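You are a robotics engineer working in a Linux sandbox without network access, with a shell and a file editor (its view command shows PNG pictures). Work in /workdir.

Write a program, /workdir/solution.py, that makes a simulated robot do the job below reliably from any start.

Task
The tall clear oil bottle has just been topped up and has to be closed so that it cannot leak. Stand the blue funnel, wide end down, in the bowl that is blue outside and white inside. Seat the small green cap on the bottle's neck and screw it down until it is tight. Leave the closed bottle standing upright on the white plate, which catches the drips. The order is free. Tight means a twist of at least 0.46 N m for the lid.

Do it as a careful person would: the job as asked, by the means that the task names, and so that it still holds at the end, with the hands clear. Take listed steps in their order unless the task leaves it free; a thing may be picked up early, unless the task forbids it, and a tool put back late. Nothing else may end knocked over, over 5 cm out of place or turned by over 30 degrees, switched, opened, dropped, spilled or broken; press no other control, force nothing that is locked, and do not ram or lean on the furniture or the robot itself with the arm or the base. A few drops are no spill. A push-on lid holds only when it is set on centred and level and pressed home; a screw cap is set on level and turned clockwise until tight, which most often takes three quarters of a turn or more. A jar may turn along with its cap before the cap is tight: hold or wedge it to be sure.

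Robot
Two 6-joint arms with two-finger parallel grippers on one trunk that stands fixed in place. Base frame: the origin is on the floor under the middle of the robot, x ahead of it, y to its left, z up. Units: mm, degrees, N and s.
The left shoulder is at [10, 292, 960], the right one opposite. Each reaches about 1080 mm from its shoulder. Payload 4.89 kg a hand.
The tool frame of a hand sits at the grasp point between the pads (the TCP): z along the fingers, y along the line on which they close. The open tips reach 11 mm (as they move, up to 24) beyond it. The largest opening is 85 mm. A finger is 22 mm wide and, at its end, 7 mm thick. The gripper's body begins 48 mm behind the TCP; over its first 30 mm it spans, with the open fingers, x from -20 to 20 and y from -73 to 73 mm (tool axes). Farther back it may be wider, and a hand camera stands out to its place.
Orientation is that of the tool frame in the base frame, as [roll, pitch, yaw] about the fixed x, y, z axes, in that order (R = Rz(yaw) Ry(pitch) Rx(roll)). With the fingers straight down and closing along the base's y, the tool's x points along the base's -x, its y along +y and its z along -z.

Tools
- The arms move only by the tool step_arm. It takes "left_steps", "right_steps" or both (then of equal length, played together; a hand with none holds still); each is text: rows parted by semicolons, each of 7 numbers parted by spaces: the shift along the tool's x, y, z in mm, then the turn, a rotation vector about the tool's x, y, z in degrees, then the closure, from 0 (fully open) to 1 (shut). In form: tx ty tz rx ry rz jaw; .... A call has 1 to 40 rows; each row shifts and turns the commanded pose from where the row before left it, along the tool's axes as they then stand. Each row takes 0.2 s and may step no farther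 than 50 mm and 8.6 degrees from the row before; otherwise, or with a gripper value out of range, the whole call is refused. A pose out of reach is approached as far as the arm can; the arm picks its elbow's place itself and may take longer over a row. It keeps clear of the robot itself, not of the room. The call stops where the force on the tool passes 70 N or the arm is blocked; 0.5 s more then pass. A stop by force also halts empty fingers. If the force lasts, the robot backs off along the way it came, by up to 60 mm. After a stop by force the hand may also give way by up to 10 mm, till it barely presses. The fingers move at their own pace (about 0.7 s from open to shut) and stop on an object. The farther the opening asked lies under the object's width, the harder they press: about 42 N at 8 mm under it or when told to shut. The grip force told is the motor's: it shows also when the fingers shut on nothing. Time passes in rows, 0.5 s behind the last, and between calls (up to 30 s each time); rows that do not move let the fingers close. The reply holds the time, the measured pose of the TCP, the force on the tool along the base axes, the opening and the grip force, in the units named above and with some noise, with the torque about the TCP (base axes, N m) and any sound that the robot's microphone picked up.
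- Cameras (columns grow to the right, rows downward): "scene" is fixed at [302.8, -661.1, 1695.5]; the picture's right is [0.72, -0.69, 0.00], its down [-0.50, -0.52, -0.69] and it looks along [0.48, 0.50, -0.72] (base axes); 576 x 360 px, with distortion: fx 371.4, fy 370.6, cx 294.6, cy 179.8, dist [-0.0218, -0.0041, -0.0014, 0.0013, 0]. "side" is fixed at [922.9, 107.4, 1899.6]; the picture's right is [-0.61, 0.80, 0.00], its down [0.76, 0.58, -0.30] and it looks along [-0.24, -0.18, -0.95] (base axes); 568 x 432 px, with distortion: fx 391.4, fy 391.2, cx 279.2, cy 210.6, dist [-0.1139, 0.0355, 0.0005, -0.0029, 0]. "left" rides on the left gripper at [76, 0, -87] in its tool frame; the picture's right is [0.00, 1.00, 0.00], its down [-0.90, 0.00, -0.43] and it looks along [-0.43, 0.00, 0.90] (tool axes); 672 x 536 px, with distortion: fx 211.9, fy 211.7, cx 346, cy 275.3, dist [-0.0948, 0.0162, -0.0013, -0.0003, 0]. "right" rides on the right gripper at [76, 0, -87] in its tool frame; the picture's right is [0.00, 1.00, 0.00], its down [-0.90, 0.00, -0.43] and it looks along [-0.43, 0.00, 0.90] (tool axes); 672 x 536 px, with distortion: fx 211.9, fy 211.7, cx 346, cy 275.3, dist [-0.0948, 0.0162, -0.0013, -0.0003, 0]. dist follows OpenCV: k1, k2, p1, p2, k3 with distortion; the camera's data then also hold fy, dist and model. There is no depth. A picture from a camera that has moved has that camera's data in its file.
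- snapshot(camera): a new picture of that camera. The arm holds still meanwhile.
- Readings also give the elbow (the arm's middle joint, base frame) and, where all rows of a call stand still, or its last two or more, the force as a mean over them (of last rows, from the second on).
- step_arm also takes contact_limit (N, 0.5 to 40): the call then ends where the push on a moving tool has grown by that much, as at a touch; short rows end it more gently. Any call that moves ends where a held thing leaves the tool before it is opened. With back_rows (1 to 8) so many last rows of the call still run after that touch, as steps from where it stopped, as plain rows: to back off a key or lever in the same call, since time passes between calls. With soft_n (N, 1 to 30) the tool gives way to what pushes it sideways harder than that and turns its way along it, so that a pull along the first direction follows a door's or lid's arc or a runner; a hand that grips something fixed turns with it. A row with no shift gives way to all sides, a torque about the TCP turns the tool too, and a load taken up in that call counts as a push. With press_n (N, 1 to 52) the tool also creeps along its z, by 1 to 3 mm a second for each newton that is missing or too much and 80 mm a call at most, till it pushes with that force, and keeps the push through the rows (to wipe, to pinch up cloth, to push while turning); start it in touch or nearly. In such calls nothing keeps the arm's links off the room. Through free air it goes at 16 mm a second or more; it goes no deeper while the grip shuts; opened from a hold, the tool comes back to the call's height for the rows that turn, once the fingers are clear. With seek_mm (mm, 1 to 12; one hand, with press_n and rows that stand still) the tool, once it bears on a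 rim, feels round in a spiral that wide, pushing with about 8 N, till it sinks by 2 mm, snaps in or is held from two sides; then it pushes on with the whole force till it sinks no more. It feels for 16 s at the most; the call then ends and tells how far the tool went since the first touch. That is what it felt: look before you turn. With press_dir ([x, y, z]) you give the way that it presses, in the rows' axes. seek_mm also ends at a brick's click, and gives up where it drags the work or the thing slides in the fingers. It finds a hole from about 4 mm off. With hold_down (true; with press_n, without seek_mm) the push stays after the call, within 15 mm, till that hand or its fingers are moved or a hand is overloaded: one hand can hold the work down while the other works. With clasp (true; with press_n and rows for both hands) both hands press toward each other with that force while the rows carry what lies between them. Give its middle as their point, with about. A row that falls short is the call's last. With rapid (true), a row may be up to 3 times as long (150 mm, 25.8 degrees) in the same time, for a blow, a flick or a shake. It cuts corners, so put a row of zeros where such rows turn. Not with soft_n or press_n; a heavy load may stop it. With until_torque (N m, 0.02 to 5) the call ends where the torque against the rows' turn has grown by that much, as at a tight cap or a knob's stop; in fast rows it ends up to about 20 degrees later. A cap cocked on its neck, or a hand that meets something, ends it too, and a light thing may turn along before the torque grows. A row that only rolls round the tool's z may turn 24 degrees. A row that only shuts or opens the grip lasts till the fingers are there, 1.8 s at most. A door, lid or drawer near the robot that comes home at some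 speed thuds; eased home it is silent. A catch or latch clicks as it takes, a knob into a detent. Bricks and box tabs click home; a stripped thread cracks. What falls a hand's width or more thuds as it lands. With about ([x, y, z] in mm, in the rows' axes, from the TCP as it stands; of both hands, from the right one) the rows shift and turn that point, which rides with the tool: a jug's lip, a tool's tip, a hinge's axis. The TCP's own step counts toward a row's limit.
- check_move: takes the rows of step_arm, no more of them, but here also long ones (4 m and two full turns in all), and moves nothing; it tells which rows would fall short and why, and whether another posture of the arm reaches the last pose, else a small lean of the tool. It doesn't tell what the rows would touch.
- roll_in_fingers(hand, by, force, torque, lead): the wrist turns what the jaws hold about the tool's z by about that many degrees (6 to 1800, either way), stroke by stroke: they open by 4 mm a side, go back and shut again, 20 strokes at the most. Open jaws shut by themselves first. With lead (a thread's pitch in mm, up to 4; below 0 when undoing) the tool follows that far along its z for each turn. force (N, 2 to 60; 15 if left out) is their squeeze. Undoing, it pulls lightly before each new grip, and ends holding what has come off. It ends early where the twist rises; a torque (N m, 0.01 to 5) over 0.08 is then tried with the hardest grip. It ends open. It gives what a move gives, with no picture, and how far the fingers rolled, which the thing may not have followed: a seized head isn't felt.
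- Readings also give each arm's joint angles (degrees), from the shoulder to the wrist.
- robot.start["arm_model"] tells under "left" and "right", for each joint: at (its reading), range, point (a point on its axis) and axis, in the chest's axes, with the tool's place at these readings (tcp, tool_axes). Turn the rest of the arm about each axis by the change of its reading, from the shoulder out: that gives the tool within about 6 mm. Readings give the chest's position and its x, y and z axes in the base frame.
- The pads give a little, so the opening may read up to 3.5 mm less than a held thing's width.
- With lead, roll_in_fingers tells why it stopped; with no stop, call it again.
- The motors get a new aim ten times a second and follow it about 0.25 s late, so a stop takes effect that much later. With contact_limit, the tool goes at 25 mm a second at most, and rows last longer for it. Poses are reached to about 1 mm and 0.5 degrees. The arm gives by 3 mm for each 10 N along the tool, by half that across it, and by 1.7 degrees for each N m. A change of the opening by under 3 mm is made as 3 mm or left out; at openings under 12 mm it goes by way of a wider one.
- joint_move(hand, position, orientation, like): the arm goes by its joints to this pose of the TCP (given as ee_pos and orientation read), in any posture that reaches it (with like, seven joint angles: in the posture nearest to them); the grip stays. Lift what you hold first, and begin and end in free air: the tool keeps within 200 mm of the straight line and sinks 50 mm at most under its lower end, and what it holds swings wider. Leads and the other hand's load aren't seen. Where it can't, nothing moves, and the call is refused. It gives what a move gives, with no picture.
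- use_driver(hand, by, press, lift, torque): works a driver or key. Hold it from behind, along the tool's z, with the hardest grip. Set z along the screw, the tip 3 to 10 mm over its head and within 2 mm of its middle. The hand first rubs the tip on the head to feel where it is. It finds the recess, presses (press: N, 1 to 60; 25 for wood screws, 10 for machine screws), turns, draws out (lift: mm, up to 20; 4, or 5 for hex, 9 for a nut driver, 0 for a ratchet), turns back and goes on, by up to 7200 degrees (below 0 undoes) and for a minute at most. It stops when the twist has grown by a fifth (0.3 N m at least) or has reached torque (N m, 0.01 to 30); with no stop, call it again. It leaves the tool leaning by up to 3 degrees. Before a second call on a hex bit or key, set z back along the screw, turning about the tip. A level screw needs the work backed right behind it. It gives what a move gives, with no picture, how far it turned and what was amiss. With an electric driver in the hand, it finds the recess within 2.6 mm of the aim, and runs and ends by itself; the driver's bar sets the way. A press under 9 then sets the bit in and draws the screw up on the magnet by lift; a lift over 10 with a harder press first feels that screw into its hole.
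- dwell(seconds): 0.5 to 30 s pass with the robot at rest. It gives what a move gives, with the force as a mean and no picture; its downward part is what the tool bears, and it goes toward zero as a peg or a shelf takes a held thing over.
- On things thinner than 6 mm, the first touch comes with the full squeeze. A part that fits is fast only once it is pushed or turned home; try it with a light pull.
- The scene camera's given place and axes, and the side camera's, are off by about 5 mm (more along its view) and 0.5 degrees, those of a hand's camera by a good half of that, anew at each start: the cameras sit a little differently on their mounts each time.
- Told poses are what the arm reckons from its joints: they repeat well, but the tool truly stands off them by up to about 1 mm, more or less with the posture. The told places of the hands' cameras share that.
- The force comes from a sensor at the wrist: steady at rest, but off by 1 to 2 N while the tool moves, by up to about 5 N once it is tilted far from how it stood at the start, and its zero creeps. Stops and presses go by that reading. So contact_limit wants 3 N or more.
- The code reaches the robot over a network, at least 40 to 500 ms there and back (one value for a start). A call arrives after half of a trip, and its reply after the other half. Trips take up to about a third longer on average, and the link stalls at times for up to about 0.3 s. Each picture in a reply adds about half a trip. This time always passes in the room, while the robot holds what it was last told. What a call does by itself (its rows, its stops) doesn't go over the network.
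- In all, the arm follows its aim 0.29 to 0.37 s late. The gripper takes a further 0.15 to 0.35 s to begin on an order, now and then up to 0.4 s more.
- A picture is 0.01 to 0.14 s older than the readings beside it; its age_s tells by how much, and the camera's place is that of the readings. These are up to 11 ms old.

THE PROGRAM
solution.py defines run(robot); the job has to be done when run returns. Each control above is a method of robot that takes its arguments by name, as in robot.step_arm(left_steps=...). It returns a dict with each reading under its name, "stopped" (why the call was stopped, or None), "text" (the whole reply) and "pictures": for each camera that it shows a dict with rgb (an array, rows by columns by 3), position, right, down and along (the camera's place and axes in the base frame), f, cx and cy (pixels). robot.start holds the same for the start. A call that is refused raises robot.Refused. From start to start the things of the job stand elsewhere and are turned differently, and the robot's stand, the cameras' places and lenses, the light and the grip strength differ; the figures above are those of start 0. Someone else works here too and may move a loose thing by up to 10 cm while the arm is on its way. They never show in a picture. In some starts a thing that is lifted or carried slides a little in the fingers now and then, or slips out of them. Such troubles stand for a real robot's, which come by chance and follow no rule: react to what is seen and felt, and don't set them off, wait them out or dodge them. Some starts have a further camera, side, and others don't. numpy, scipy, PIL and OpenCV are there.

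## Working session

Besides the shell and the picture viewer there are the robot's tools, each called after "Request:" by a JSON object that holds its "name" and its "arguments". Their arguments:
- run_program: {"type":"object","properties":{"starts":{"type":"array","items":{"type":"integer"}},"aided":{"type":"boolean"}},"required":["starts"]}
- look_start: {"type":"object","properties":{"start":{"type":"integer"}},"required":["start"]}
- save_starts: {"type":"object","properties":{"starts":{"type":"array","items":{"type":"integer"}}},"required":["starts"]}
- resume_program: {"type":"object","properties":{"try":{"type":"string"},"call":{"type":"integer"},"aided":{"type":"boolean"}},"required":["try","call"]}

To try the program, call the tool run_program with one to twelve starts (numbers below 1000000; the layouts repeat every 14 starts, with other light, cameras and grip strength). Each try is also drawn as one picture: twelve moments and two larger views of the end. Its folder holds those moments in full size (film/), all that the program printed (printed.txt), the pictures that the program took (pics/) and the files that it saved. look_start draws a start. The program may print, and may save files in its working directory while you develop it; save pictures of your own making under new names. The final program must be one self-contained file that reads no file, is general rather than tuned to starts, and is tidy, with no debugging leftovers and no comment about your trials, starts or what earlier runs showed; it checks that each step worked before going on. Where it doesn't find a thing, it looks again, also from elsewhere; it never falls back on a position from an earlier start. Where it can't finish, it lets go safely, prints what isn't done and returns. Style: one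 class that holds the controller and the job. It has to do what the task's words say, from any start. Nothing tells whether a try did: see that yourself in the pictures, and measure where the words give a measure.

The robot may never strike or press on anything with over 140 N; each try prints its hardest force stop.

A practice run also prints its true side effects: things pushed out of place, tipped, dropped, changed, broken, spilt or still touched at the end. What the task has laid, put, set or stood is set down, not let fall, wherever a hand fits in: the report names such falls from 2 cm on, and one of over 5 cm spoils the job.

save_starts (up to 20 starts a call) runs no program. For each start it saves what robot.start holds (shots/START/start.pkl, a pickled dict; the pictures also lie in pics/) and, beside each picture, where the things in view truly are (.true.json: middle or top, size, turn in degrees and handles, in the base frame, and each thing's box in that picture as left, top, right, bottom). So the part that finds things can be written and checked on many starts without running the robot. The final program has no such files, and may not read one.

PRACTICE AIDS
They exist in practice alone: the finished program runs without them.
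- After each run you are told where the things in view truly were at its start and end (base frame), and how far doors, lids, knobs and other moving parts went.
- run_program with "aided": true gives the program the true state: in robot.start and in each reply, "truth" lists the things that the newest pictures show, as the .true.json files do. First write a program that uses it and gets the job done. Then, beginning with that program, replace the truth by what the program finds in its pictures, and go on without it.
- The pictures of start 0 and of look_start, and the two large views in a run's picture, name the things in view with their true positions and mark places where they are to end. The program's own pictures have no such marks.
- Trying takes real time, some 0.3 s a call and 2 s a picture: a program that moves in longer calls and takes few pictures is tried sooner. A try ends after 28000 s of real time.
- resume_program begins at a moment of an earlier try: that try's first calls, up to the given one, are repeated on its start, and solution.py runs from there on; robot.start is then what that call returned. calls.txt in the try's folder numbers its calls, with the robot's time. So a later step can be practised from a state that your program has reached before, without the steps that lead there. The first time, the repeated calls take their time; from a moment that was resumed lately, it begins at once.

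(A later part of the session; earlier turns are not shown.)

```bash
cd /workdir && wc -l src/*.py dev/wrap.py solution.py && cat src/00_head.py src/10_arm.py
```

```text
    85 src/00_head.py
   214 src/10_arm.py
   147 src/20_see.py
   137 src/30_find.py
   369 src/40_job.py
    64 dev/wrap.py
  1016 solution.py
  2032 total
"""Stand the funnel in the bowl, screw the cap on the oil bottle and stand it on the plate.

A pose is [x, y, z, heading, pitch]: the place of the TCP, the compass direction of the
fingers and how far they point below the horizon. The jaws always close along a level line.
The place of a thing is the middle of its foot. Units are mm, degrees, N and N m.
"""
from itertools import product

import cv2
import numpy as np
from scipy.ndimage import map_coordinates
from scipy.optimize import least_squares
from scipy.spatial.transform import Rotation

HANDS = ("left", "right")
UP = np.array([0.0, 0.0, 1.0])
OPEN = 85.0
TABLE_HEIGHT = 750.0  # of a usual table; the true one is seen and then felt
FARTHEST = 1080.0  # no arm reaches a thing farther ahead
LOOKOUTS = (
    {"left": (560, 230, 1230, -10, 62), "right": (560, -260, 1230, 5, 62)},
    {"left": (700, 330, 1170, -30, 65), "right": (700, -340, 1170, 25, 65)},
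    {"left": (640, 130, 1170, 0, 80), "right": (640, -170, 1170, 0, 80)},
)

# What a camera sees of each thing: its colour, and circles as (height, radius).
LOOKS = {
    "funnel": ("blue", ((1, 57.5), (70, 8))),
    "bowl": ("white", ((67, 73),)),
    "plate": ("white", ((19, 100),)),
    "cap": ("green", ((0, 18.3), (17, 18.3))),
    "bottle": ("yellow", ((5, 42), (130, 42))),
    "closed": ("green", ((252, 18), (276, 18.3))),
}
# The room that each thing takes: upright cylinders as (bottom, top, radius).
BULK = {
    "funnel": ((0, 12, 78), (12, 70, 48), (70, 125, 10)),
    "bowl": ((0, 68, 76),),
    "plate": ((0, 20, 100),),
    "cap": ((0, 18, 19),),
    "bottle": ((0, 195, 47), (195, 235, 38), (235, 278, 20)),
}
FOOT = {"funnel": 57, "bowl": 27, "plate": 58, "cap": 18, "bottle": 40}

SPOUT = 105  # heights above a thing's foot
SHOULDER = 220
RING = 253
NECK = 262
MOUTH = 273
CLOSED_CAP = 259
FUNNEL_SEAT = 58  # the funnel's foot above the table when it stands in the bowl
PLATE_FLOOR = 6
RING_RADIUS = 17.3
TAB_RADIUS = 68
TAB_SHIFT = 9  # the funnel's axis from the bowl's, away from the tab
STANDOFF = 100
TIPS_AT_40 = 22.3
CAP_GRIP = 24.5
CAP_LOOK = 90
NECK_LOOK = 362
WIDTHS = {"spout": (9, 27), "neck": (25, 41), "shoulder": (50, 78), "cap": (32, 40)}
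TWIST_PER_DEGREE = 0.042
TIGHT = 0.46
TIGHTEN_TO = 0.65


class Job:
    """The controller of the two arms and the job that they do."""

    def __init__(self, robot):
        self.robot = robot
        self.state = robot.start
        self.opening = {hand: OPEN for hand in HANDS}
        self.heading = {hand: 0.0 for hand in HANDS}
        self.load = {hand: None for hand in HANDS}
        self.chain = {hand: self.read_chain(hand) for hand in HANDS}
        self.mount = {}
        self.table = TABLE_HEIGHT
        self.table_felt = False
        self.table_span = None
        self.at = {}
        self.glimpses = []
        self.cap_on_neck = False
        self.done = set()

    # ---------------------------------------------------------------- the arms' geometry

    def read_chain(self, hand):
        model = self.robot.start["arm_model"][hand]
        chest = np.array(self.robot.start["chest position"], float)
        real = np.linalg.norm(model["axis"], axis=1) > 0.5
        axes = np.array(model["axis"], float)[real]
        return {
            "real": real,
            "at": np.array(model["at"], float)[real],
            "range": np.array(model["range"], float)[real],
            "points": np.array(model["point"], float)[real] + chest,
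            "axes": axes / np.linalg.norm(axes, axis=1, keepdims=True),
            "tcp": np.array(model["tcp"], float) + chest,
            "frame": Rotation.from_matrix(np.array(model["tool_axes"], float).T).as_matrix(),
        }

    @staticmethod
    def frame(pose):
        heading, pitch = np.radians(pose[3:5])
        ch, sh, cp, sp = np.cos(heading), np.sin(heading), np.cos(pitch), np.sin(pitch)
        return np.array([[-ch * sp, -sh, ch * cp], [-sh * sp, ch, sh * cp], [-cp, 0.0, -sp]])

    @staticmethod
    def shifted(pose, by):
        return np.r_[pose[:3] + by, pose[3:]]

    def backed(self, pose, distance):
        return self.shifted(pose, -distance * self.frame(pose)[:, 2])

    def joints(self, hand):
        return np.array(self.state[hand + "_joint angles"], float)[self.chain[hand]["real"]]

    def tool(self, hand):
        turn = Rotation.from_euler("xyz", self.state[hand + "_orientation"], degrees=True)
        return np.array(self.state[hand + "_ee_pos"], float), turn.as_matrix()

    def pose(self, hand):
        place, frame = self.tool(hand)
        heading = np.degrees(np.arctan2(-frame[0, 1], frame[1, 1]))
        heading += 360 * round((self.heading[hand] - heading) / 360)
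        return np.r_[place, heading, np.degrees(np.arctan2(-frame[2, 2], -frame[2, 0]))]

    def bearing(self, hand, place):
        """The heading from the arm's base to a place."""
        dx, dy = place[:2] - self.chain[hand]["points"][0, :2]
        return np.degrees(np.arctan2(dy, dx))

    def forward(self, hand, angles):
        """The TCP, the tool's frame and the joints' points and axes at these angles."""
        chain = self.chain[hand]
        turns = Rotation.from_rotvec(chain["axes"] * np.radians(angles - chain["at"])[:, None])
        frame, shift, points, axes = np.eye(3), np.zeros(3), [], []
        for point, axis, turn in zip(chain["points"], chain["axes"], turns.as_matrix()):
            points.append(frame @ point + shift)
            axes.append(frame @ axis)
            shift = shift + frame @ (point - turn @ point)
            frame = frame @ turn
        return frame @ chain["tcp"] + shift, frame @ chain["frame"], np.array(points), np.array(axes)

    def solve(self, hand, pose, angles):
        """Joint angles for a pose, clear of limits and of a stretched arm, or None."""
        low, high = (self.chain[hand]["range"] + [4, -4]).T.copy()
        low[2], low[4], high[4] = 14, 25, 155
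        goal = self.frame(pose)
        for _ in range(25):
            tcp, frame, points, axes = self.forward(hand, angles)
            error = np.r_[pose[:3] - tcp, 300 * Rotation.from_matrix(goal @ frame.T).as_rotvec()]
            if np.linalg.norm(error) < 1:
                return angles
            jacobian = np.vstack([np.cross(axes, tcp - points).T, 300 * axes.T])
            step = np.degrees(jacobian.T @ np.linalg.solve(jacobian @ jacobian.T + 25 * np.eye(6), error))
            angles = np.clip(angles + step * min(1, 25 / np.abs(step).max()), low, high)
        return None

    # ---------------------------------------------------------------- keeping clear of things

    def arm_bulk(self, hand, angles, opening):
        """The forearm, wrist and hand as upright cylinders (x, y, bottom, top, radius)."""
        tcp, frame, (_, _, elbow, wrist, knee, flange), _ = self.forward(hand, angles)
        along, outward = frame[:, 2], (wrist - knee) / np.linalg.norm(wrist - knee)
        links = ((elbow, wrist, 50, 7), (wrist + 15 * outward, knee, 46, 4),
                 (knee, flange - 100 * along, 46, 3), (flange - 115 * along, tcp - 95 * along, 42, 5))
        balls = [(*point, radius) for a, b, radius, n in links for point in np.linspace(a, b, n)]
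        parts = [(76, 0, -87, 28), (0, 0, -66, 26)]
        for side in (-1, 1):
            parts += [(0, side * (opening / 4 + 32), -58, 21), (0, side * (opening / 2 + 10), -22, 15),
                      (0, side * (opening / 2 + 2), 8, 11)]
        balls += [(*(tcp + frame @ part[:3]), part[3]) for part in np.array(parts, float)]
        x, y, z, radius = np.array(balls).T
        return np.c_[x, y, z - radius, z + radius, radius]

    @staticmethod
    def bulk(thing, place):
        return np.array([(*place[:2], place[2] + low, place[2] + high, radius)
                         for low, high, radius in BULK[thing]], float)

    @staticmethod
    def gap(these, those):
        """The least distance between two sets of upright cylinders."""
        a, b = these[:, None], those[None]
        across = np.linalg.norm(a[..., :2] - b[..., :2], axis=2) - a[..., 4] - b[..., 4]
        return np.maximum(across, np.maximum(a[..., 2] - b[..., 3], b[..., 2] - a[..., 3])).min()

    def obstacles(self, hand, without=(), places=None):
        other = HANDS[1 - HANDS.index(hand)]
        things = [self.bulk(thing, place) for thing, place in {**self.at, **(places or {})}.items()
                  if thing not in without]
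        return np.vstack(things + [self.arm_bulk(other, self.joints(other), self.opening[other])])

    def clearance(self, hand, poses, obstacles, opening=OPEN, load=None, angles=None):
        """The least room along straight lines through the poses; -inf if out of reach.

        A load is (thing, its place from the TCP). The wall is taken to begin close beyond
        the plate, since the table ends there.
        """
        wall = min(self.at["plate"][1] - 195 if "plate" in self.at else 0, -640)
        angles = self.chain[hand]["at"] if angles is None else angles
        least = np.inf
        for pose in [poses[0]] + self.between(poses, 25, 12):
            angles = self.solve(hand, pose, angles)
            if angles is None:
                return -np.inf
            arm = self.arm_bulk(hand, angles, opening)
            least = min(least, self.gap(arm, obstacles), (arm[:, 1] - arm[:, 4]).min() - wall,
                        arm[:-8, 2].min() - self.table)
            if load:
                least = min(least, self.gap(self.bulk(load[0], pose[:3] + load[1]), obstacles))
            if least < 0:
                break
        return least

    # ---------------------------------------------------------------- moving

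    @staticmethod
    def between(poses, step, turn, eased=False):
        """The poses along straight lines, at most step mm and turn degrees apart."""
        path = []
        for a, b in zip(poses[:-1], poses[1:]):
            rows = max(np.linalg.norm((b - a)[:3]) / step, np.linalg.norm((b - a)[3:]) / turn)
            count = max(1, int(np.ceil(rows * (1.5 if eased else 1))))
            shares = np.arange(1, count + 1) / count
            path += [a + share * (b - a) for share in (shares ** 2 * (3 - 2 * shares) if eased else shares)]
        return path

    def play(self, hand, shifts, **options):
        """Run rows of shifts and turns at the hand's present opening; tell why they stopped."""
        closure = 1 - self.opening[hand] / OPEN
        text = ";".join(" ".join(f"{value:.3f}" for value in (*row, closure)) for row in shifts)
        self.state = self.robot.step_arm(**{hand + "_steps": text}, **options)
        return self.state["stopped"]

    def rest(self, hand, rows=2, **options):
        return self.play(hand, np.zeros((rows, 6)), **options)

    def follow(self, hand, poses, step, eased=False, **options):
        """Go along straight lines through the poses; tell why the hand stopped early."""
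        path = self.between([self.pose(hand)] + [np.array(pose, float) for pose in poses], step, 7.5, eased)
        place, frame = self.tool(hand)
        for first in range(0, len(path), 40):
            rows = []
            for pose in path[first:first + 40]:
                goal = self.frame(pose)
                turn = Rotation.from_matrix(frame.T @ goal).as_rotvec(degrees=True)
                rows.append(np.r_[frame.T @ (pose[:3] - place), turn])
                place, frame = pose[:3], goal
            before = self.heading[hand]
            stopped = self.play(hand, rows, **options)
            self.heading[hand] = (before + pose[3]) / 2 if stopped else pose[3]
            if stopped:
                return stopped
        return None

    def move(self, hand, *poses, step=35, eased=False, **options):
        """Go through the poses and make sure that the hand has arrived."""
        stopped = self.follow(hand, poses, step, eased, **options)
        if stopped:
            raise RuntimeError(f"the {hand} hand {stopped}")
        if np.linalg.norm(self.tool(hand)[0] - poses[-1][:3]) > 8:
            raise RuntimeError(f"the {hand} hand fell short of its aim")

    def settle(self, hand, pose):
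        """Arrive as exactly as the arm can."""
        for _ in range(3):
            self.move(hand, pose, step=12)
            if np.linalg.norm(self.tool(hand)[0][:2] - pose[:2]) < 0.6:
                return

    def travel(self, hand, goal, without=()):
        """Go to a pose by the first route that is clear, with whatever the hand carries."""
        here, goal, load = self.pose(hand), np.array(goal, float), self.load[hand]
        obstacles = self.obstacles(hand, (*without, *(load[:1] if load else ())))
        high = max(self.table + MOUTH + 70 - (load[1][2] if load else 0), goal[2])
        lifted, above = (np.r_[pose[:2], max(pose[2], high), pose[3:]] for pose in (here, goal))
        routes = [[goal], [lifted, goal], [above, goal], [lifted, above, goal]]
        if not load:
            hub = np.r_[LOOKOUTS[0][hand][:2], high, (here[3:] + goal[3:]) / 2]
            routes += [[hub, goal], [hub, above, goal], [lifted, hub, goal], [lifted, hub, above, goal],
                       [self.backed(here, 80), hub, self.backed(goal, 80), goal]]
        rooms = []
        for route in routes:
            rooms.append(self.clearance(hand, [here] + route, obstacles, self.opening[hand], load,
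                                        self.joints(hand)))
            if rooms[-1] > 25:
                break
        if max(rooms) < 0:
            raise RuntimeError(f"the {hand} hand finds no clear way")
        self.move(hand, *routes[int(np.argmax(rooms))], step=28 if load else 40, eased=bool(load))

    def set_jaws(self, hand, opening):
        self.opening[hand] = opening
        self.rest(hand)
        return self.state[hand + "_grip_width"]
```

```bash
cd /workdir && cat src/20_see.py src/30_find.py
```

```text
    # ---------------------------------------------------------------- seeing

    def look(self, camera):
        view = self.develop(self.robot.snapshot(camera=camera)["pictures"][camera])
        if camera in self.mount:
            view["position"] = view["position"] + self.tool(camera)[1] @ self.mount[camera]
        return view

    @staticmethod
    def develop(picture):
        """A picture with maps of how surely each pixel has one of the things' colours."""
        r, g, b = cv2.GaussianBlur(picture["rgb"].astype(np.float32), (0, 0), 0.7).transpose(2, 0, 1)
        least = np.minimum(np.minimum(r, g), b)
        green = (g - np.maximum(r, b)) / (g + 25)
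        thin = np.clip(green, -0.04, 0.15)
        ramps = {
            "blue": ((b - np.maximum(r, g)) / (b + 20), 0.05, 0.25),
            "green": (green, 0.01, 0.13),
            "yellow": ((np.minimum(r, 1.3 * g) - b) / (r + 20), 0.42, 0.62),
            "white": (least / np.percentile(least, 99), 0.35, 0.65),
        }
        view = {name: np.clip((values - low) / (high - low), 0, 1).astype(np.float32)
                for name, (values, low, high) in ramps.items()}
        ridge = cv2.GaussianBlur(thin, (0, 0), 0.6) - cv2.GaussianBlur(thin, (0, 0), 3.5)
        view["ring"] = np.tanh(ridge / 0.04)
        return {**picture, **view}

    @staticmethod
    def project(view, points):
        local = (points - view["position"]) @ np.array([view["right"], view["down"], view["along"]]).T
        depth = np.maximum(local[..., 2], 1e-3)
        x, y = np.clip(local[..., 0] / depth, -3, 3), np.clip(local[..., 1] / depth, -3, 3)
        k1, k2, p1, p2, k3 = view.get("dist", np.zeros(5))
        r2 = x * x + y * y
        bend = 1 + r2 * (k1 + r2 * (k2 + r2 * k3))
        u = x * bend + 2 * p1 * x * y + p2 * (r2 + 2 * x * x)
        v = y * bend + 2 * p2 * x * y + p1 * (r2 + 2 * y * y)
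        return np.stack([view["f"] * u + view["cx"], view.get("fy", view["f"]) * v + view["cy"]], -1)

    @staticmethod
    def sample(image, pixels):
        return map_coordinates(image, [pixels[..., 1], pixels[..., 0]], order=1)

    @staticmethod
    def circle(height, radius, count):
        angles = np.linspace(0, 2 * np.pi, count, endpoint=False)
        return np.c_[radius * np.cos(angles), radius * np.sin(angles), np.full(count, height)]

    @staticmethod
    def grid(middle, reach, step):
        offsets = np.arange(-round(reach / step), round(reach / step) + 1) * step
        dx, dy = np.meshgrid(offsets, offsets)
        return middle + np.c_[dx.ravel(), dy.ravel(), np.zeros(dx.size)]

    def cloud(self, thing):
        return np.vstack([self.circle(height, radius, 48) for height, radius in LOOKS[thing][1]])

    def outline(self, view, cloud, count):
        """Points of a convex body that lie evenly along its outline, their pixels and normals."""
        pixels = self.project(view, cloud)
        hull = cv2.convexHull(pixels.astype(np.float32), returnPoints=False).ravel()
        hull = np.r_[hull, hull[0]]
        run = np.r_[0, np.cumsum(np.linalg.norm(np.diff(pixels[hull], axis=0), axis=1))]
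        stops = np.linspace(0, run[-1], count, endpoint=False)
        points = np.column_stack([np.interp(stops, run, values) for values in cloud[hull].T])
        pixels = self.project(view, points)
        normals = (np.roll(pixels, -1, 0) - np.roll(pixels, 1, 0))[:, ::-1] * [1, -1]
        return points, pixels, normals / (np.linalg.norm(normals, axis=1, keepdims=True) + 1e-9)

    def match(self, thing, view, places, slack):
        """For each place, the share of the outline with the thing's colour inside and not outside."""
        image, cloud = view[LOOKS[thing][0]], self.cloud(thing)
        inner = cloud.mean(0) + 0.8 * (cloud[::6] - cloud.mean(0))
        filled = self.sample(image, self.project(view, places[:, None] + inner)).mean(1)
        scores = np.zeros(len(places))
        for index in np.flatnonzero(filled > 0.2):
            _, pixels, normals = self.outline(view, cloud + places[index], 32)
            margin = max(1.5, slack * view["f"] / ((cloud.mean(0) + places[index] - view["position"])
                                                   @ view["along"]))
            inside, outside = self.sample(image, np.stack([pixels - margin * normals, pixels + margin * normals]))
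            scores[index] = np.mean(inside * (1 - outside) - 0.3 * outside * (1 - inside))
        return scores

    def search(self, thing, views, middle, reach):
        """The place within reach of the middle where the thing shows best, and how well it shows."""
        step = 6.0 if thing == "cap" else 12.0
        for slack in (step * 0.8, step * 0.5):
            places = self.grid(middle, reach, step)
            places = places[places[:, 0] < max(FARTHEST, middle[0])]
            scores = np.array([self.match(thing, view, places, slack) for view in views])
            best = np.argmax(scores.sum(0))
            middle, reach, step = places[best], step, step / 4
        return middle, scores[:, best].max()

    def fit(self, thing, view, place, doubt=2.0):
        """Fit the thing's outline to the edges in one picture; doubt is that of its height.

        Gives the place and the share of the outline that lies on an edge.
        """
        image, cloud, level = view[LOOKS[thing][0]], self.cloud(thing), place[2]
        for span in (6, 3, 3):
            points, pixels, normals = self.outline(view, cloud + place, 96)
            offsets = np.arange(-span, span + 0.01, 0.5)
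            profiles = self.sample(image, pixels[:, None] + offsets[:, None] * normals[:, None])
            drops = np.maximum(-np.diff(profiles, axis=1), 0)
            seen = profiles[:, :2].mean(1) - profiles[:, -2:].mean(1) > 0.5
            if seen.sum() < 12:
                return place, 0.0
            edges = (drops @ (offsets[:-1] + 0.25))[seen] / drops.sum(1)[seen]

            def misfit(guess):
                moved = self.project(view, points[seen] + guess[:3]) - pixels[seen]
                return np.r_[(moved * normals[seen]).sum(1) + guess[3] - edges,
                             3 * (place[2] + guess[2] - level) / doubt, 3 * guess[3] / 0.6]

            result = least_squares(misfit, np.zeros(4), loss="soft_l1", f_scale=0.7)
            place = place + result.x[:3]
        return place, np.sum(np.abs(result.fun[:-2]) < 1.2) / 96

    def find_ring(self, view, place, reach):
        """The bottle's place by the green ring on its neck, and how well the ring shows."""
        ring = self.circle(RING, RING_RADIUS, 48)
        for step in (1.5, 0.2):
            places = self.grid(place, reach, step)
            scores = self.sample(view["ring"], self.project(view, places[:, None] + ring)).mean(1)
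            place, reach = places[np.argmax(scores)], 2.0
        return place, scores.max()

    def find_tab(self, sightings):
        """The direction of the funnel's tab, from pairs of a view and the funnel's place in it."""
        around = self.circle(2, TAB_RADIUS, 72)
        blue, weight = np.zeros(72), np.full(72, 0.3)
        for view, place in sightings:
            body = np.vstack([self.cloud("funnel"), self.circle(125, 9, 12)]) + place
            cone, spout = (cv2.convexHull(self.project(view, part).astype(np.float32))
                           for part in (body[:96], body[48:]))
            pixels = self.project(view, around + place)
            free = np.array([max(cv2.pointPolygonTest(hull, tuple(pixel), True) for hull in (cone, spout)) < -2
                             for pixel in pixels])
            blue += free * self.sample(view["blue"], pixels)
            weight += free
        share = (blue + 0.3 * 0.4) / weight
        band = sum(np.roll(share, k) for k in (-1, 0, 1)) / 3
        score = band - 0.5 * np.minimum(np.roll(band, 4), np.roll(band, -4)) * (band > 0.45)
        score = sum(np.roll(score, k) * (0.05 if k else 1) for k in range(-5, 6))
        return around[np.argmax(score)] / TAB_RADIUS * [1, 1, 0]

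    # ---------------------------------------------------------------- finding the things

    def find_things(self, views):
        """Search the whole table; tell which things were not found."""
        middle = np.array([780.0, -30.0, self.table])
        found = {}
        for thing, least in (("plate", 0.5), ("bowl", 0.45), ("bottle", 0.1), ("funnel", 0.55), ("cap", 0.6)):
            place, score = self.search(thing, views, middle, 720)
            if score > least:
                found[thing] = place
        if "bowl" in found:
            place, score = self.search("funnel", views, found["bowl"] + FUNNEL_SEAT * UP, 24)
            if score > 0.55:
                found["funnel"] = place
        self.cap_on_neck = False
        if "bottle" in found:
            if "plate" in found and self.apart(found["bottle"], found["plate"]) < 60:
                found["bottle"][2] += PLATE_FLOOR
            place, score = self.search("closed", views, found["bottle"], 30)
            if score > 0.6:
                self.cap_on_neck = True
                found["bottle"], found["cap"] = place, place + CLOSED_CAP * UP
        self.at.update(found)
        self.glimpses = [(view, found["funnel"]) for view in views] if "funnel" in found else []
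        return [thing for thing in BULK if thing not in found]

    def survey(self):
        """Find all five things, from further lookouts if need be."""
        views = []
        for lookout in LOOKOUTS:
            for hand in HANDS:
                self.travel(hand, lookout[hand])
            views += [self.look(hand) for hand in HANDS]
            missing = self.find_things(views)
            if not missing:
                break
        else:
            missing = self.find_things(views + [self.look("scene")])
        for thing in missing:
            self.at.pop(thing, None)
        self.park()
        corners = [place[:2] + side * FOOT[thing] for thing, place in self.at.items() for side in (-1, 1)]
        corners += [] if self.table_span is None else list(self.table_span)
        if corners:
            self.table_span = np.array([np.min(corners, 0), np.max(corners, 0)])

    def park(self):
        for hand in HANDS:
            self.travel(hand, LOOKOUTS[0][hand])

    @staticmethod
    def apart(a, b):
        return np.linalg.norm((a - b)[..., :2], axis=-1)

    def free_spots(self, margin):
        """Places on a grid that are surely on the table, since things were seen all round them."""
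        low, high = self.table_span + [[margin], [-margin]]
        spots = self.grid(np.r_[(low + high) / 2, self.table], (high - low).max() / 2, 15.0)
        return spots[np.all((spots[:, :2] >= low) & (spots[:, :2] <= high), axis=1)]

    def feel_table(self):
        """Touch a bare spot of the table with the fingertips to learn its height."""
        hand, spots = "right", self.free_spots(40)
        room = np.min([self.apart(spots, place) - BULK[thing][0][2] for thing, place in self.at.items()], 0)
        for spot in spots[np.argsort(self.apart(spots, self.pose(hand)) - 4 * np.minimum(room, 110))][:60]:
            low = np.r_[spot + 25 * UP, self.bearing(hand, spot), 90]
            if self.clearance(hand, [self.shifted(low, 60 * UP), low], self.obstacles(hand), 40) > 25:
                break
        else:
            raise RuntimeError("no bare spot of the table is within reach")
        self.opening[hand] = 40
        self.travel(hand, self.shifted(low, 50 * UP))
        touched = self.follow(hand, [self.shifted(low, -70 * UP)], 4, contact_limit=4)
        height = self.pose(hand)[2] - TIPS_AT_40
        self.move(hand, self.shifted(low, 50 * UP))
        if not touched:
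            raise RuntimeError("the table was not felt")
        for place in self.at.values():
            place[2] += height - self.table
        self.table, self.table_felt = height, True

    def locate(self, thing, view, reach=130):
        """The place of a thing in one near picture, searched round where it was last seen."""
        if thing == "bottle" and not self.cap_on_neck:
            place, score = self.find_ring(view, self.at[thing], reach)
            sure = score > 0.36
        else:
            shape = "closed" if thing == "bottle" else thing
            place, score = self.fit(shape, view, self.search(shape, [view], self.at[thing], reach)[0], 0.3)
            sure = score > 0.3
        if not sure:
            raise RuntimeError(f"the {thing} is not where it was")
        return place

    def circle_round(self, hand, thing, poses, doubt):
        """Locate a thing from several poses, apart from the error of the camera's mount.

        Gives the place and that error, in the tool's axes.
        """
        height = RING if thing == "bottle" else LOOKS[thing][1][0][0]
        for _ in range(3):
            rows, seen = [], []
            for pose in poses:
                self.travel(hand, self.shifted(pose, self.at[thing]))
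                view = self.look(hand)
                place = self.locate(thing, view)
                if self.apart(place, self.at[thing]) > 25:
                    self.at[thing] = place
                    raise RuntimeError(f"the {thing} has moved")
                ray = place + height * UP - view["position"]
                rows.append(np.c_[np.eye(2), -np.c_[np.eye(2), -ray[:2] / ray[2]] @ self.tool(hand)[1]])
                seen.append(place[:2] - (place[2] - self.at[thing][2]) * ray[:2] / ray[2])
            system = np.vstack(rows + [np.c_[np.zeros((3, 2)), np.eye(3) * 0.4 / doubt]])
            wanted = np.r_[np.ravel(seen), np.zeros(3)]
            answer = np.linalg.lstsq(system, wanted, rcond=None)[0]
            self.at[thing] = np.r_[answer[:2], self.at[thing][2]]
            if np.abs(system @ answer - wanted).max() < 1.8:
                return answer[2:]
        raise RuntimeError(f"the looks at the {thing} do not agree")

    def calibrate(self, hand):
        """Learn where the hand's camera truly sits by turning it round a thing."""
        things = [thing for thing in ("bowl", "plate", "funnel", "cap") if thing in self.at]
        for thing in sorted(things, key=lambda thing: self.apart(self.at[thing], self.pose(hand))):
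            place, top = self.at[thing], BULK[thing][-1][1]
            bearing = self.bearing(hand, place)
            for height, back in ((110, 0), (110, 60), (190, 60), (300, 120)):
                middle = self.backed(np.r_[(top + height) * UP, bearing, 0], back)
                poses = [self.backed(np.r_[top * UP, bearing, 50], height + back / 2)]
                poses += [np.r_[middle[:3], bearing + turn, 90] for turn in (-80, 0, 80)]
                path = [self.shifted(pose, place) for pose in poses]
                if self.clearance(hand, path, self.obstacles(hand)) > 20:
                    self.opening[hand] = OPEN
                    self.mount[hand] = self.circle_round(hand, thing, poses, 4.0)
                    return
        raise RuntimeError(f"the {hand} hand finds nothing to check its camera on")
```

```bash
cd /workdir && cat src/40_job.py
```

```text
    # ---------------------------------------------------------------- taking and setting down

    def plan_grasp(self, thing, height, opening, hands, pitches, goal=None, lifts=(0,), places=None, wish=20):
        """A hand and the poses to take a thing at and, with a goal, to carry and set it down at.

        Gives (hand, grasp, end, lift), or None if there is no room.
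        """
        place = {**self.at, **(places or {})}[thing]
        base = "bowl" if thing == "funnel" else "plate"
        best, most = None, wish / 4
        for lift, hand, pitch, turn in product(lifts, hands, pitches, (0, -20, 20, -40, 40)):
            obstacles = self.obstacles(hand, (thing,), places)
            grasp = end = np.r_[place + height * UP, self.bearing(hand, place) + turn, pitch]
            room = self.clearance(hand, [grasp, self.backed(grasp, STANDOFF)], obstacles, opening)
            if goal is not None and room > most:
                end = np.r_[goal + height * UP, self.bearing(hand, goal) + turn, pitch]
                way = [np.r_[pose[:2], self.table + height + lift, pose[3:]] for pose in (grasp, end)]
                beside = self.obstacles(hand, (thing, base), places) if lift > BULK[base][0][1] else obstacles
                room = min(room, self.clearance(hand, [self.backed(end, STANDOFF), end], obstacles, opening),
                           self.clearance(hand, [grasp, *way, end], obstacles, 35),
                           2 * self.clearance(hand, way, beside, 35, (thing, -height * UP)))
            if room > most:
                best, most = (hand, grasp, end, lift), room
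            if room > wish:
                break
        return best

    def close_in(self, thing, hand, grasp, opening):
        """Bring the open jaws round a thing, looking at it on the way; give the pose reached."""
        reach = grasp[:3] - self.at[thing]
        self.opening[hand] = opening
        self.travel(hand, self.backed(grasp, STANDOFF))
        for distance, allowed in ((55, 25), (0, 6)):
            view = self.look(hand)
            before, self.at[thing] = self.at[thing], self.locate(thing, view)
            if self.apart(before, self.at[thing]) > allowed:
                raise RuntimeError(f"the {thing} has moved")
            if thing == "funnel":
                self.glimpses.append((view, self.at[thing]))
            grasp = np.r_[self.at[thing] + reach, grasp[3:]]
            self.move(hand, self.backed(grasp, distance), step=10, **({} if distance else {"contact_limit": 6}))
        return grasp

    def grip(self, hand, part):
        narrow, wide = WIDTHS[part]
        self.set_jaws(hand, 0)
        self.rest(hand, 3)
        if not narrow < self.state[hand + "_grip_width"] < wide:
            raise RuntimeError(f"the {hand} hand did not get hold of the {part}")

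    def check_held(self, hand, part):
        if self.state[hand + "_grip_width"] < WIDTHS[part][0]:
            raise RuntimeError(f"the {part} has slipped out of the {hand} hand")

    def touch_down(self, hand, depth, force=3.5):
        """Lower the hand by at most depth, till what it holds bears on something."""
        return self.follow(hand, [self.shifted(self.pose(hand), -depth * UP)], 2, contact_limit=force)

    def release(self, hand, opening=OPEN):
        """Open the jaws and draw the hand back along its fingers."""
        self.set_jaws(hand, opening)
        self.load[hand] = None
        self.move(hand, self.backed(self.pose(hand), STANDOFF), step=15)

    # ---------------------------------------------------------------- the funnel

    def stand_funnel(self):
        """Take the funnel by its spout and stand it level in the bowl."""
        plan = self.plan_grasp("funnel", SPOUT, 55, HANDS, (75, 62, 50, 40, 30),
                               self.at["bowl"] + FUNNEL_SEAT * UP, (90,))
        if plan is None:
            return False
        hand, grasp, end, lift = plan
        grasp = self.close_in("funnel", hand, grasp, 55)
        tab = self.find_tab(self.glimpses)
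        self.grip(hand, "spout")
        self.load[hand] = ("funnel", -SPOUT * UP)
        level = self.table + SPOUT + lift
        self.move(hand, np.r_[grasp[:2], level, grasp[3:]], np.r_[end[:2], level, end[3:]], step=25, eased=True)
        tab = Rotation.from_euler("z", end[3] - grasp[3], degrees=True).apply(tab)
        for _ in range(3):
            foot = self.line_up_funnel(hand, tab)
            height = self.pose(hand)[2] - foot[2]
            self.touch_down(hand, foot[2] - self.table - FUNNEL_SEAT + 20, 3)
            self.check_held(hand, "spout")
            if self.pose(hand)[2] - height - self.table < FUNNEL_SEAT + 6:
                break
            self.move(hand, np.r_[self.pose(hand)[:2], level, end[3:]], step=12)
        else:
            raise RuntimeError("the funnel does not go into the bowl")
        self.at["funnel"] = self.pose(hand)[:3] - height * UP
        self.release(hand, 55)
        return True

    def line_up_funnel(self, hand, tab):
        """Bring the funnel over the bowl so that both its rim and its tab fit in; give its place."""
        for _ in range(5):
            self.check_held(hand, "spout")
            view, pose = self.look(hand), self.pose(hand)
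            foot, share = self.fit("funnel", view, pose[:3] + self.load[hand][1], 5)
            if share < 0.3:
                foot, share = self.fit("funnel", view, self.search("funnel", [view], foot, 24)[0], 8)
            if share < 0.3:
                raise RuntimeError("the funnel is not seen in the hand")
            self.load[hand] = ("funnel", foot - pose[:3])
            self.at["bowl"] = self.locate("bowl", view)
            shift = (self.at["bowl"] - TAB_SHIFT * tab - foot) * [1, 1, 0]
            if np.linalg.norm(shift) < 1.3:
                break
            self.move(hand, self.shifted(pose, shift), step=12)
        return foot

    # ---------------------------------------------------------------- the bottle

    def plan_carry(self, goal, wish=20):
        """Plan to carry the bottle by its neck, as low as the things on the way allow."""
        lifts = (32,) if goal[2] > self.table + 1 or self.at["bottle"][2] > self.table + 1 else (14, 32)
        hands = sorted(HANDS, key=lambda hand: max(self.apart(self.chain[hand]["points"][0], place)
                                                   for place in (goal, self.at["bottle"])))
        height, pitches = (CLOSED_CAP + 8, (85, 70, 55, 45, 35, 25)) if self.cap_on_neck else (NECK, (55, 45, 35, 25))
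        return self.plan_grasp("bottle", height, OPEN, hands, pitches, goal, lifts, wish=wish)

    def carry_bottle(self, plan, onto_plate=False):
        hand, grasp, end, lift = plan
        height = grasp[2] - self.at["bottle"][2]
        grasp = self.close_in("bottle", hand, grasp, OPEN)
        self.grip(hand, "neck")
        self.load[hand] = ("bottle", -height * UP)
        level = self.table + height + lift
        self.move(hand, np.r_[grasp[:2], level, grasp[3:]], step=6)
        self.check_held(hand, "neck")
        self.move(hand, np.r_[end[:2], level, end[3:]], step=18, eased=True)
        for _ in range(3 if onto_plate else 0):
            self.at["plate"] = self.locate("plate", self.look(hand))
            if self.apart(self.at["plate"], self.pose(hand)) < 4:
                break
            self.move(hand, np.r_[self.at["plate"][:2], level, end[3:]], step=18, eased=True)
        self.check_held(hand, "neck")
        if not self.touch_down(hand, lift + 12, 5):
            raise RuntimeError("the bottle found nothing to stand on")
        self.at["bottle"] = np.r_[self.pose(hand)[:2], self.table + onto_plate * PLATE_FLOOR]
        self.release(hand)

    def plan_cap_grasp(self, places=None, wish=20):
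        """The heading at which the right hand has most room to look at the cap and take it."""
        cap, best, most = self.at["cap"], None, wish / 2
        obstacles = self.obstacles("right", ("cap",), places)
        for turn in (0, 30, -30, 60, -60, 90, -90, 115, -115):
            heading = self.bearing("right", cap) + turn
            above = [np.r_[cap + CAP_LOOK * UP, heading + side, 90] for side in (50, -50, 0)]
            room = self.clearance("right", above + [np.r_[cap + CAP_GRIP * UP, heading, 90]], obstacles, 62)
            if room > most:
                best, most = heading, room
            if room > wish:
                break
        return best

    def plan_hold(self, places=None, wish=20):
        return self.plan_grasp("bottle", SHOULDER, OPEN, ("left",), (20, 30), places=places, wish=wish)

    def suits_closing(self, spot, wish):
        """Whether the bottle can be held and capped at this spot."""
        places, bearing = {"bottle": spot}, self.bearing("right", spot)
        column = [np.r_[spot + height * UP, bearing, 90] for height in (NECK_LOOK + wish / 2, MOUTH)]
        return (self.clearance("right", column, self.obstacles("right", ("bottle", "cap"))) > wish / 2
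                and self.plan_hold(places, wish) is not None
                and (self.cap_on_neck or self.plan_cap_grasp(places, wish) is not None))

    def bring_bottle_near(self):
        """Carry the bottle to where both hands can work on it, toward the plate."""
        bottle, spots = self.at["bottle"], self.free_spots(45)
        for thing, place in self.at.items():
            if thing != "bottle" and not (thing == "cap" and self.cap_on_neck):
                spots = spots[self.apart(spots, place) > max(BULK[thing][0][2] + 85, 135)]
        cost = self.apart(spots, bottle) + 0.5 * self.apart(spots, self.at.get("plate", bottle))
        for spot in spots[np.argsort(cost)]:
            plan = self.suits_closing(spot, 24) and self.plan_carry(spot)
            if plan:
                self.carry_bottle(plan)
                return True
        return False

    def stand_bottle_on_plate(self):
        plan = self.plan_carry(self.at["plate"] + PLATE_FLOOR * UP)
        if plan is None:
            return False
        self.carry_bottle(plan, onto_plate=True)
        return True

    # ---------------------------------------------------------------- the cap

    def close_bottle(self):
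        """Hold the bottle with the left hand, and seat and tighten the cap with the right."""
        if not self.suits_closing(self.at["bottle"], 10):
            return self.bring_bottle_near()
        hand = "right"
        gripped = None if self.cap_on_neck else self.take_cap()
        bottle = self.at["bottle"]
        self.travel(hand, np.r_[bottle + NECK_LOOK * UP, self.bearing(hand, bottle), 90])
        self.hold_bottle()
        first = self.pose(hand)[3] + self.roll_room(hand, -1)
        self.circle_round(hand, "bottle", [np.r_[NECK_LOOK * UP, first - turn, 90] for turn in (180, 90, 0)], 3.0)
        self.rest(hand, 4)
        slack = self.state[hand + "_wrist_torque"][2]
        if gripped is not None:
            self.seat_cap(gripped)
        else:
            self.regrip_cap()
        self.screw_down(slack)
        self.done.add("cap")
        for hand in ("right", "left"):
            self.release(hand)
        return True

    def hold_bottle(self):
        self.at["bottle"] = self.locate("bottle", self.look("right"))
        plan = self.plan_hold(wish=10)
        if plan is None:
            raise RuntimeError("there is no room to hold the bottle")
        grasp = plan[1]
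        self.opening["left"] = OPEN
        self.travel("left", self.backed(grasp, STANDOFF))
        for distance in (60, 0):
            if self.apart(self.locate("bottle", self.look("right")), grasp) > 4:
                raise RuntimeError("the bottle has moved")
            self.move("left", self.backed(grasp, distance), step=10, contact_limit=6)
        self.grip("left", "shoulder")

    def take_cap(self):
        """Pick the cap up centred between the fingers; give its place in the tool's axes, as seen."""
        hand, heading = "right", self.plan_cap_grasp(wish=10)
        self.opening[hand] = 62
        self.circle_round(hand, "cap", [np.r_[CAP_LOOK * UP, heading + side, 90] for side in (50, -50, 0)], 3.0)
        grasp = np.r_[self.at["cap"] + CAP_GRIP * UP, heading, 90]
        self.move(hand, self.shifted(grasp, 25 * UP), step=15)
        if self.apart(self.locate("cap", self.look(hand)), grasp) > 5:
            raise RuntimeError("the cap has moved")
        self.move(hand, self.shifted(grasp, 2 * UP), step=6, contact_limit=6)
        self.settle(hand, grasp)
        self.grip(hand, "cap")
        self.load[hand] = ("cap", -CAP_GRIP * UP)
        return self.cap_in_hand()

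    def cap_in_hand(self):
        """Where the camera sees the held cap, in the tool's axes."""
        self.check_held("right", "cap")
        view, (tcp, frame) = self.look("right"), self.tool("right")
        places = np.array([tcp + frame @ [x, 0, CAP_GRIP + z] for x in range(-10, 11, 2) for z in range(-12, 13, 2)])
        place = places[np.argmax(self.match("cap", view, places, 1.5))]
        place, share = self.fit("cap", view, place, 15)
        if share < 0.45:
            raise RuntimeError("the cap does not sit level in the fingers")
        return frame.T @ (place - tcp)

    def seat_cap(self, gripped):
        """Set the held cap on the neck and press it down to the thread."""
        hand = "right"
        slid = self.cap_in_hand() - gripped
        slid = slid * [1, 0, 1] * (np.linalg.norm(slid) > 1.5)
        pose = np.r_[self.at["bottle"] + (MOUTH + CAP_GRIP) * UP - self.tool(hand)[1] @ slid, self.pose(hand)[3], 90]
        self.move(hand, self.shifted(pose, 20 * UP), step=15)
        self.settle(hand, self.shifted(pose, 7 * UP))
        self.touch_down(hand, 24)
        for feel in ({}, {"seek_mm": 4}, {"seek_mm": 7}):
            self.rest(hand, 8, press_n=9, **feel)
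            self.check_held(hand, "cap")
            if pose[2] - self.pose(hand)[2] > 7:
                break
        else:
            raise RuntimeError("the cap does not go down over the neck")
        self.load[hand], self.cap_on_neck = None, True
        if slid.any() or feel:
            self.regrip_cap()

    def regrip_cap(self):
        """Grip the cap that sits on the neck anew, on the bottle's axis."""
        hand = "right"
        self.set_jaws(hand, 55)
        pose = np.r_[self.at["bottle"] + (CLOSED_CAP + CAP_GRIP) * UP, self.pose(hand)[3], 90]
        self.move(hand, self.shifted(pose, 2 * UP), step=10, contact_limit=6)
        self.settle(hand, pose)
        self.grip(hand, "cap")

    def roll_room(self, hand, way):
        """How far the wrist can still roll about the fingers, clockwise (1) or against it (-1)."""
        chain = self.chain[hand]
        way *= np.sign(chain["axes"][5] @ chain["frame"][:, 2])
        return abs(chain["range"][5][int(way > 0)] - self.joints(hand)[5]) - 8

    def roll(self, hand, angle, step, still=0, **options):
        """Roll the hand about its downward fingers; tell how far it went."""
        count, before = int(np.ceil(abs(angle) / step)), self.pose(hand)[3]
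        self.play(hand, [[0, 0, 0, 0, 0, angle / count]] * count + [[0] * 6] * still, **options)
        self.heading[hand] = before - angle
        return before - self.pose(hand)[3]

    def screw_down(self, slack):
        """Turn the cap clockwise under a light push till the twist, read at rest, shows it tight."""
        hand, turned, twist, readings = "right", 0.0, 0.0, []
        while turned < 1000:
            if self.roll_room(hand, 1) < 15:
                self.set_jaws(hand, 50)
                self.roll(hand, -240, 20)
                self.grip(hand, "cap")
            if turned < 190 and twist < 0.15:
                turned += self.roll(hand, min(50, self.roll_room(hand, 1)), 5, 2, press_n=8, until_torque=0.25)
            else:
                angle = np.clip((TIGHTEN_TO + 0.04 - twist) / TWIST_PER_DEGREE, 2, 12)
                turned += self.roll(hand, angle, 4, 3, press_n=8 if twist < 0.15 else 16)
            self.check_held(hand, "cap")
            twist = self.state[hand + "_wrist_torque"][2] - slack
            readings.append(twist)
            slipping = len(readings) > 8 and min(readings[-4:]) > TIGHT + 0.06 and twist < max(readings[-8:-4])
            if twist > TIGHTEN_TO or slipping:
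                print(f"The cap is tight at {twist:.2f} N m, after {turned:.0f} degrees.")
                return
        raise RuntimeError("the cap does not get tight")

    # ---------------------------------------------------------------- the whole job

    def let_go(self):
        """Set down what a hand carries, open it and draw it back."""
        for hand in ("right", "left"):
            gripping = self.opening[hand] == 0
            if self.load[hand] and self.state[hand + "_grip_width"] > 8:
                thing, offset = self.load[hand]
                if thing == "cap":
                    self.move(hand, np.r_[self.pose(hand)[:2], self.at["bottle"][2] + NECK_LOOK, self.pose(hand)[3:]])
                self.travel(hand, np.r_[self.at[thing] - offset + 20 * UP, self.pose(hand)[3:]])
                self.touch_down(hand, 45)
            if gripping:
                self.release(hand)
            self.load[hand] = None

    def open_tasks(self):
        """What is still to do, by the last survey."""
        at, tasks = self.at, {}
        if not ("funnel" in at and "bowl" in at and at["funnel"][2] > self.table + 30):
            tasks["the funnel does not stand in the bowl"] = (self.stand_funnel, ("funnel", "bowl"))
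        if not (self.cap_on_neck and "cap" in self.done):
            tasks["the bottle is not closed tight"] = (self.close_bottle, ("bottle", "cap"))
        if not ("bottle" in at and "plate" in at and self.apart(at["bottle"], at["plate"]) < 20):
            needs = ("bottle", "plate") if self.cap_on_neck and "cap" in self.done else ("a tight cap",)
            tasks["the bottle does not stand on the plate"] = (self.stand_bottle_on_plate, needs)
        return tasks

    def run(self):
        for _ in range(16):
            try:
                self.survey()
                if not self.table_felt:
                    self.feel_table()
                    continue
                for hand in HANDS:
                    if hand not in self.mount:
                        self.calibrate(hand)
                        self.park()
                tasks = self.open_tasks()
                if not any(step() for step, needs in tasks.values() if all(thing in self.at for thing in needs)):
                    break
            except (RuntimeError, self.robot.Refused) as trouble:
                print(f"Setback: {trouble}.")
                self.let_go()
        tasks = self.open_tasks()
        print("Not done: " + "; ".join(tasks) + "." if tasks else "The job is done.")


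def run(robot):
    Job(robot).run()
```

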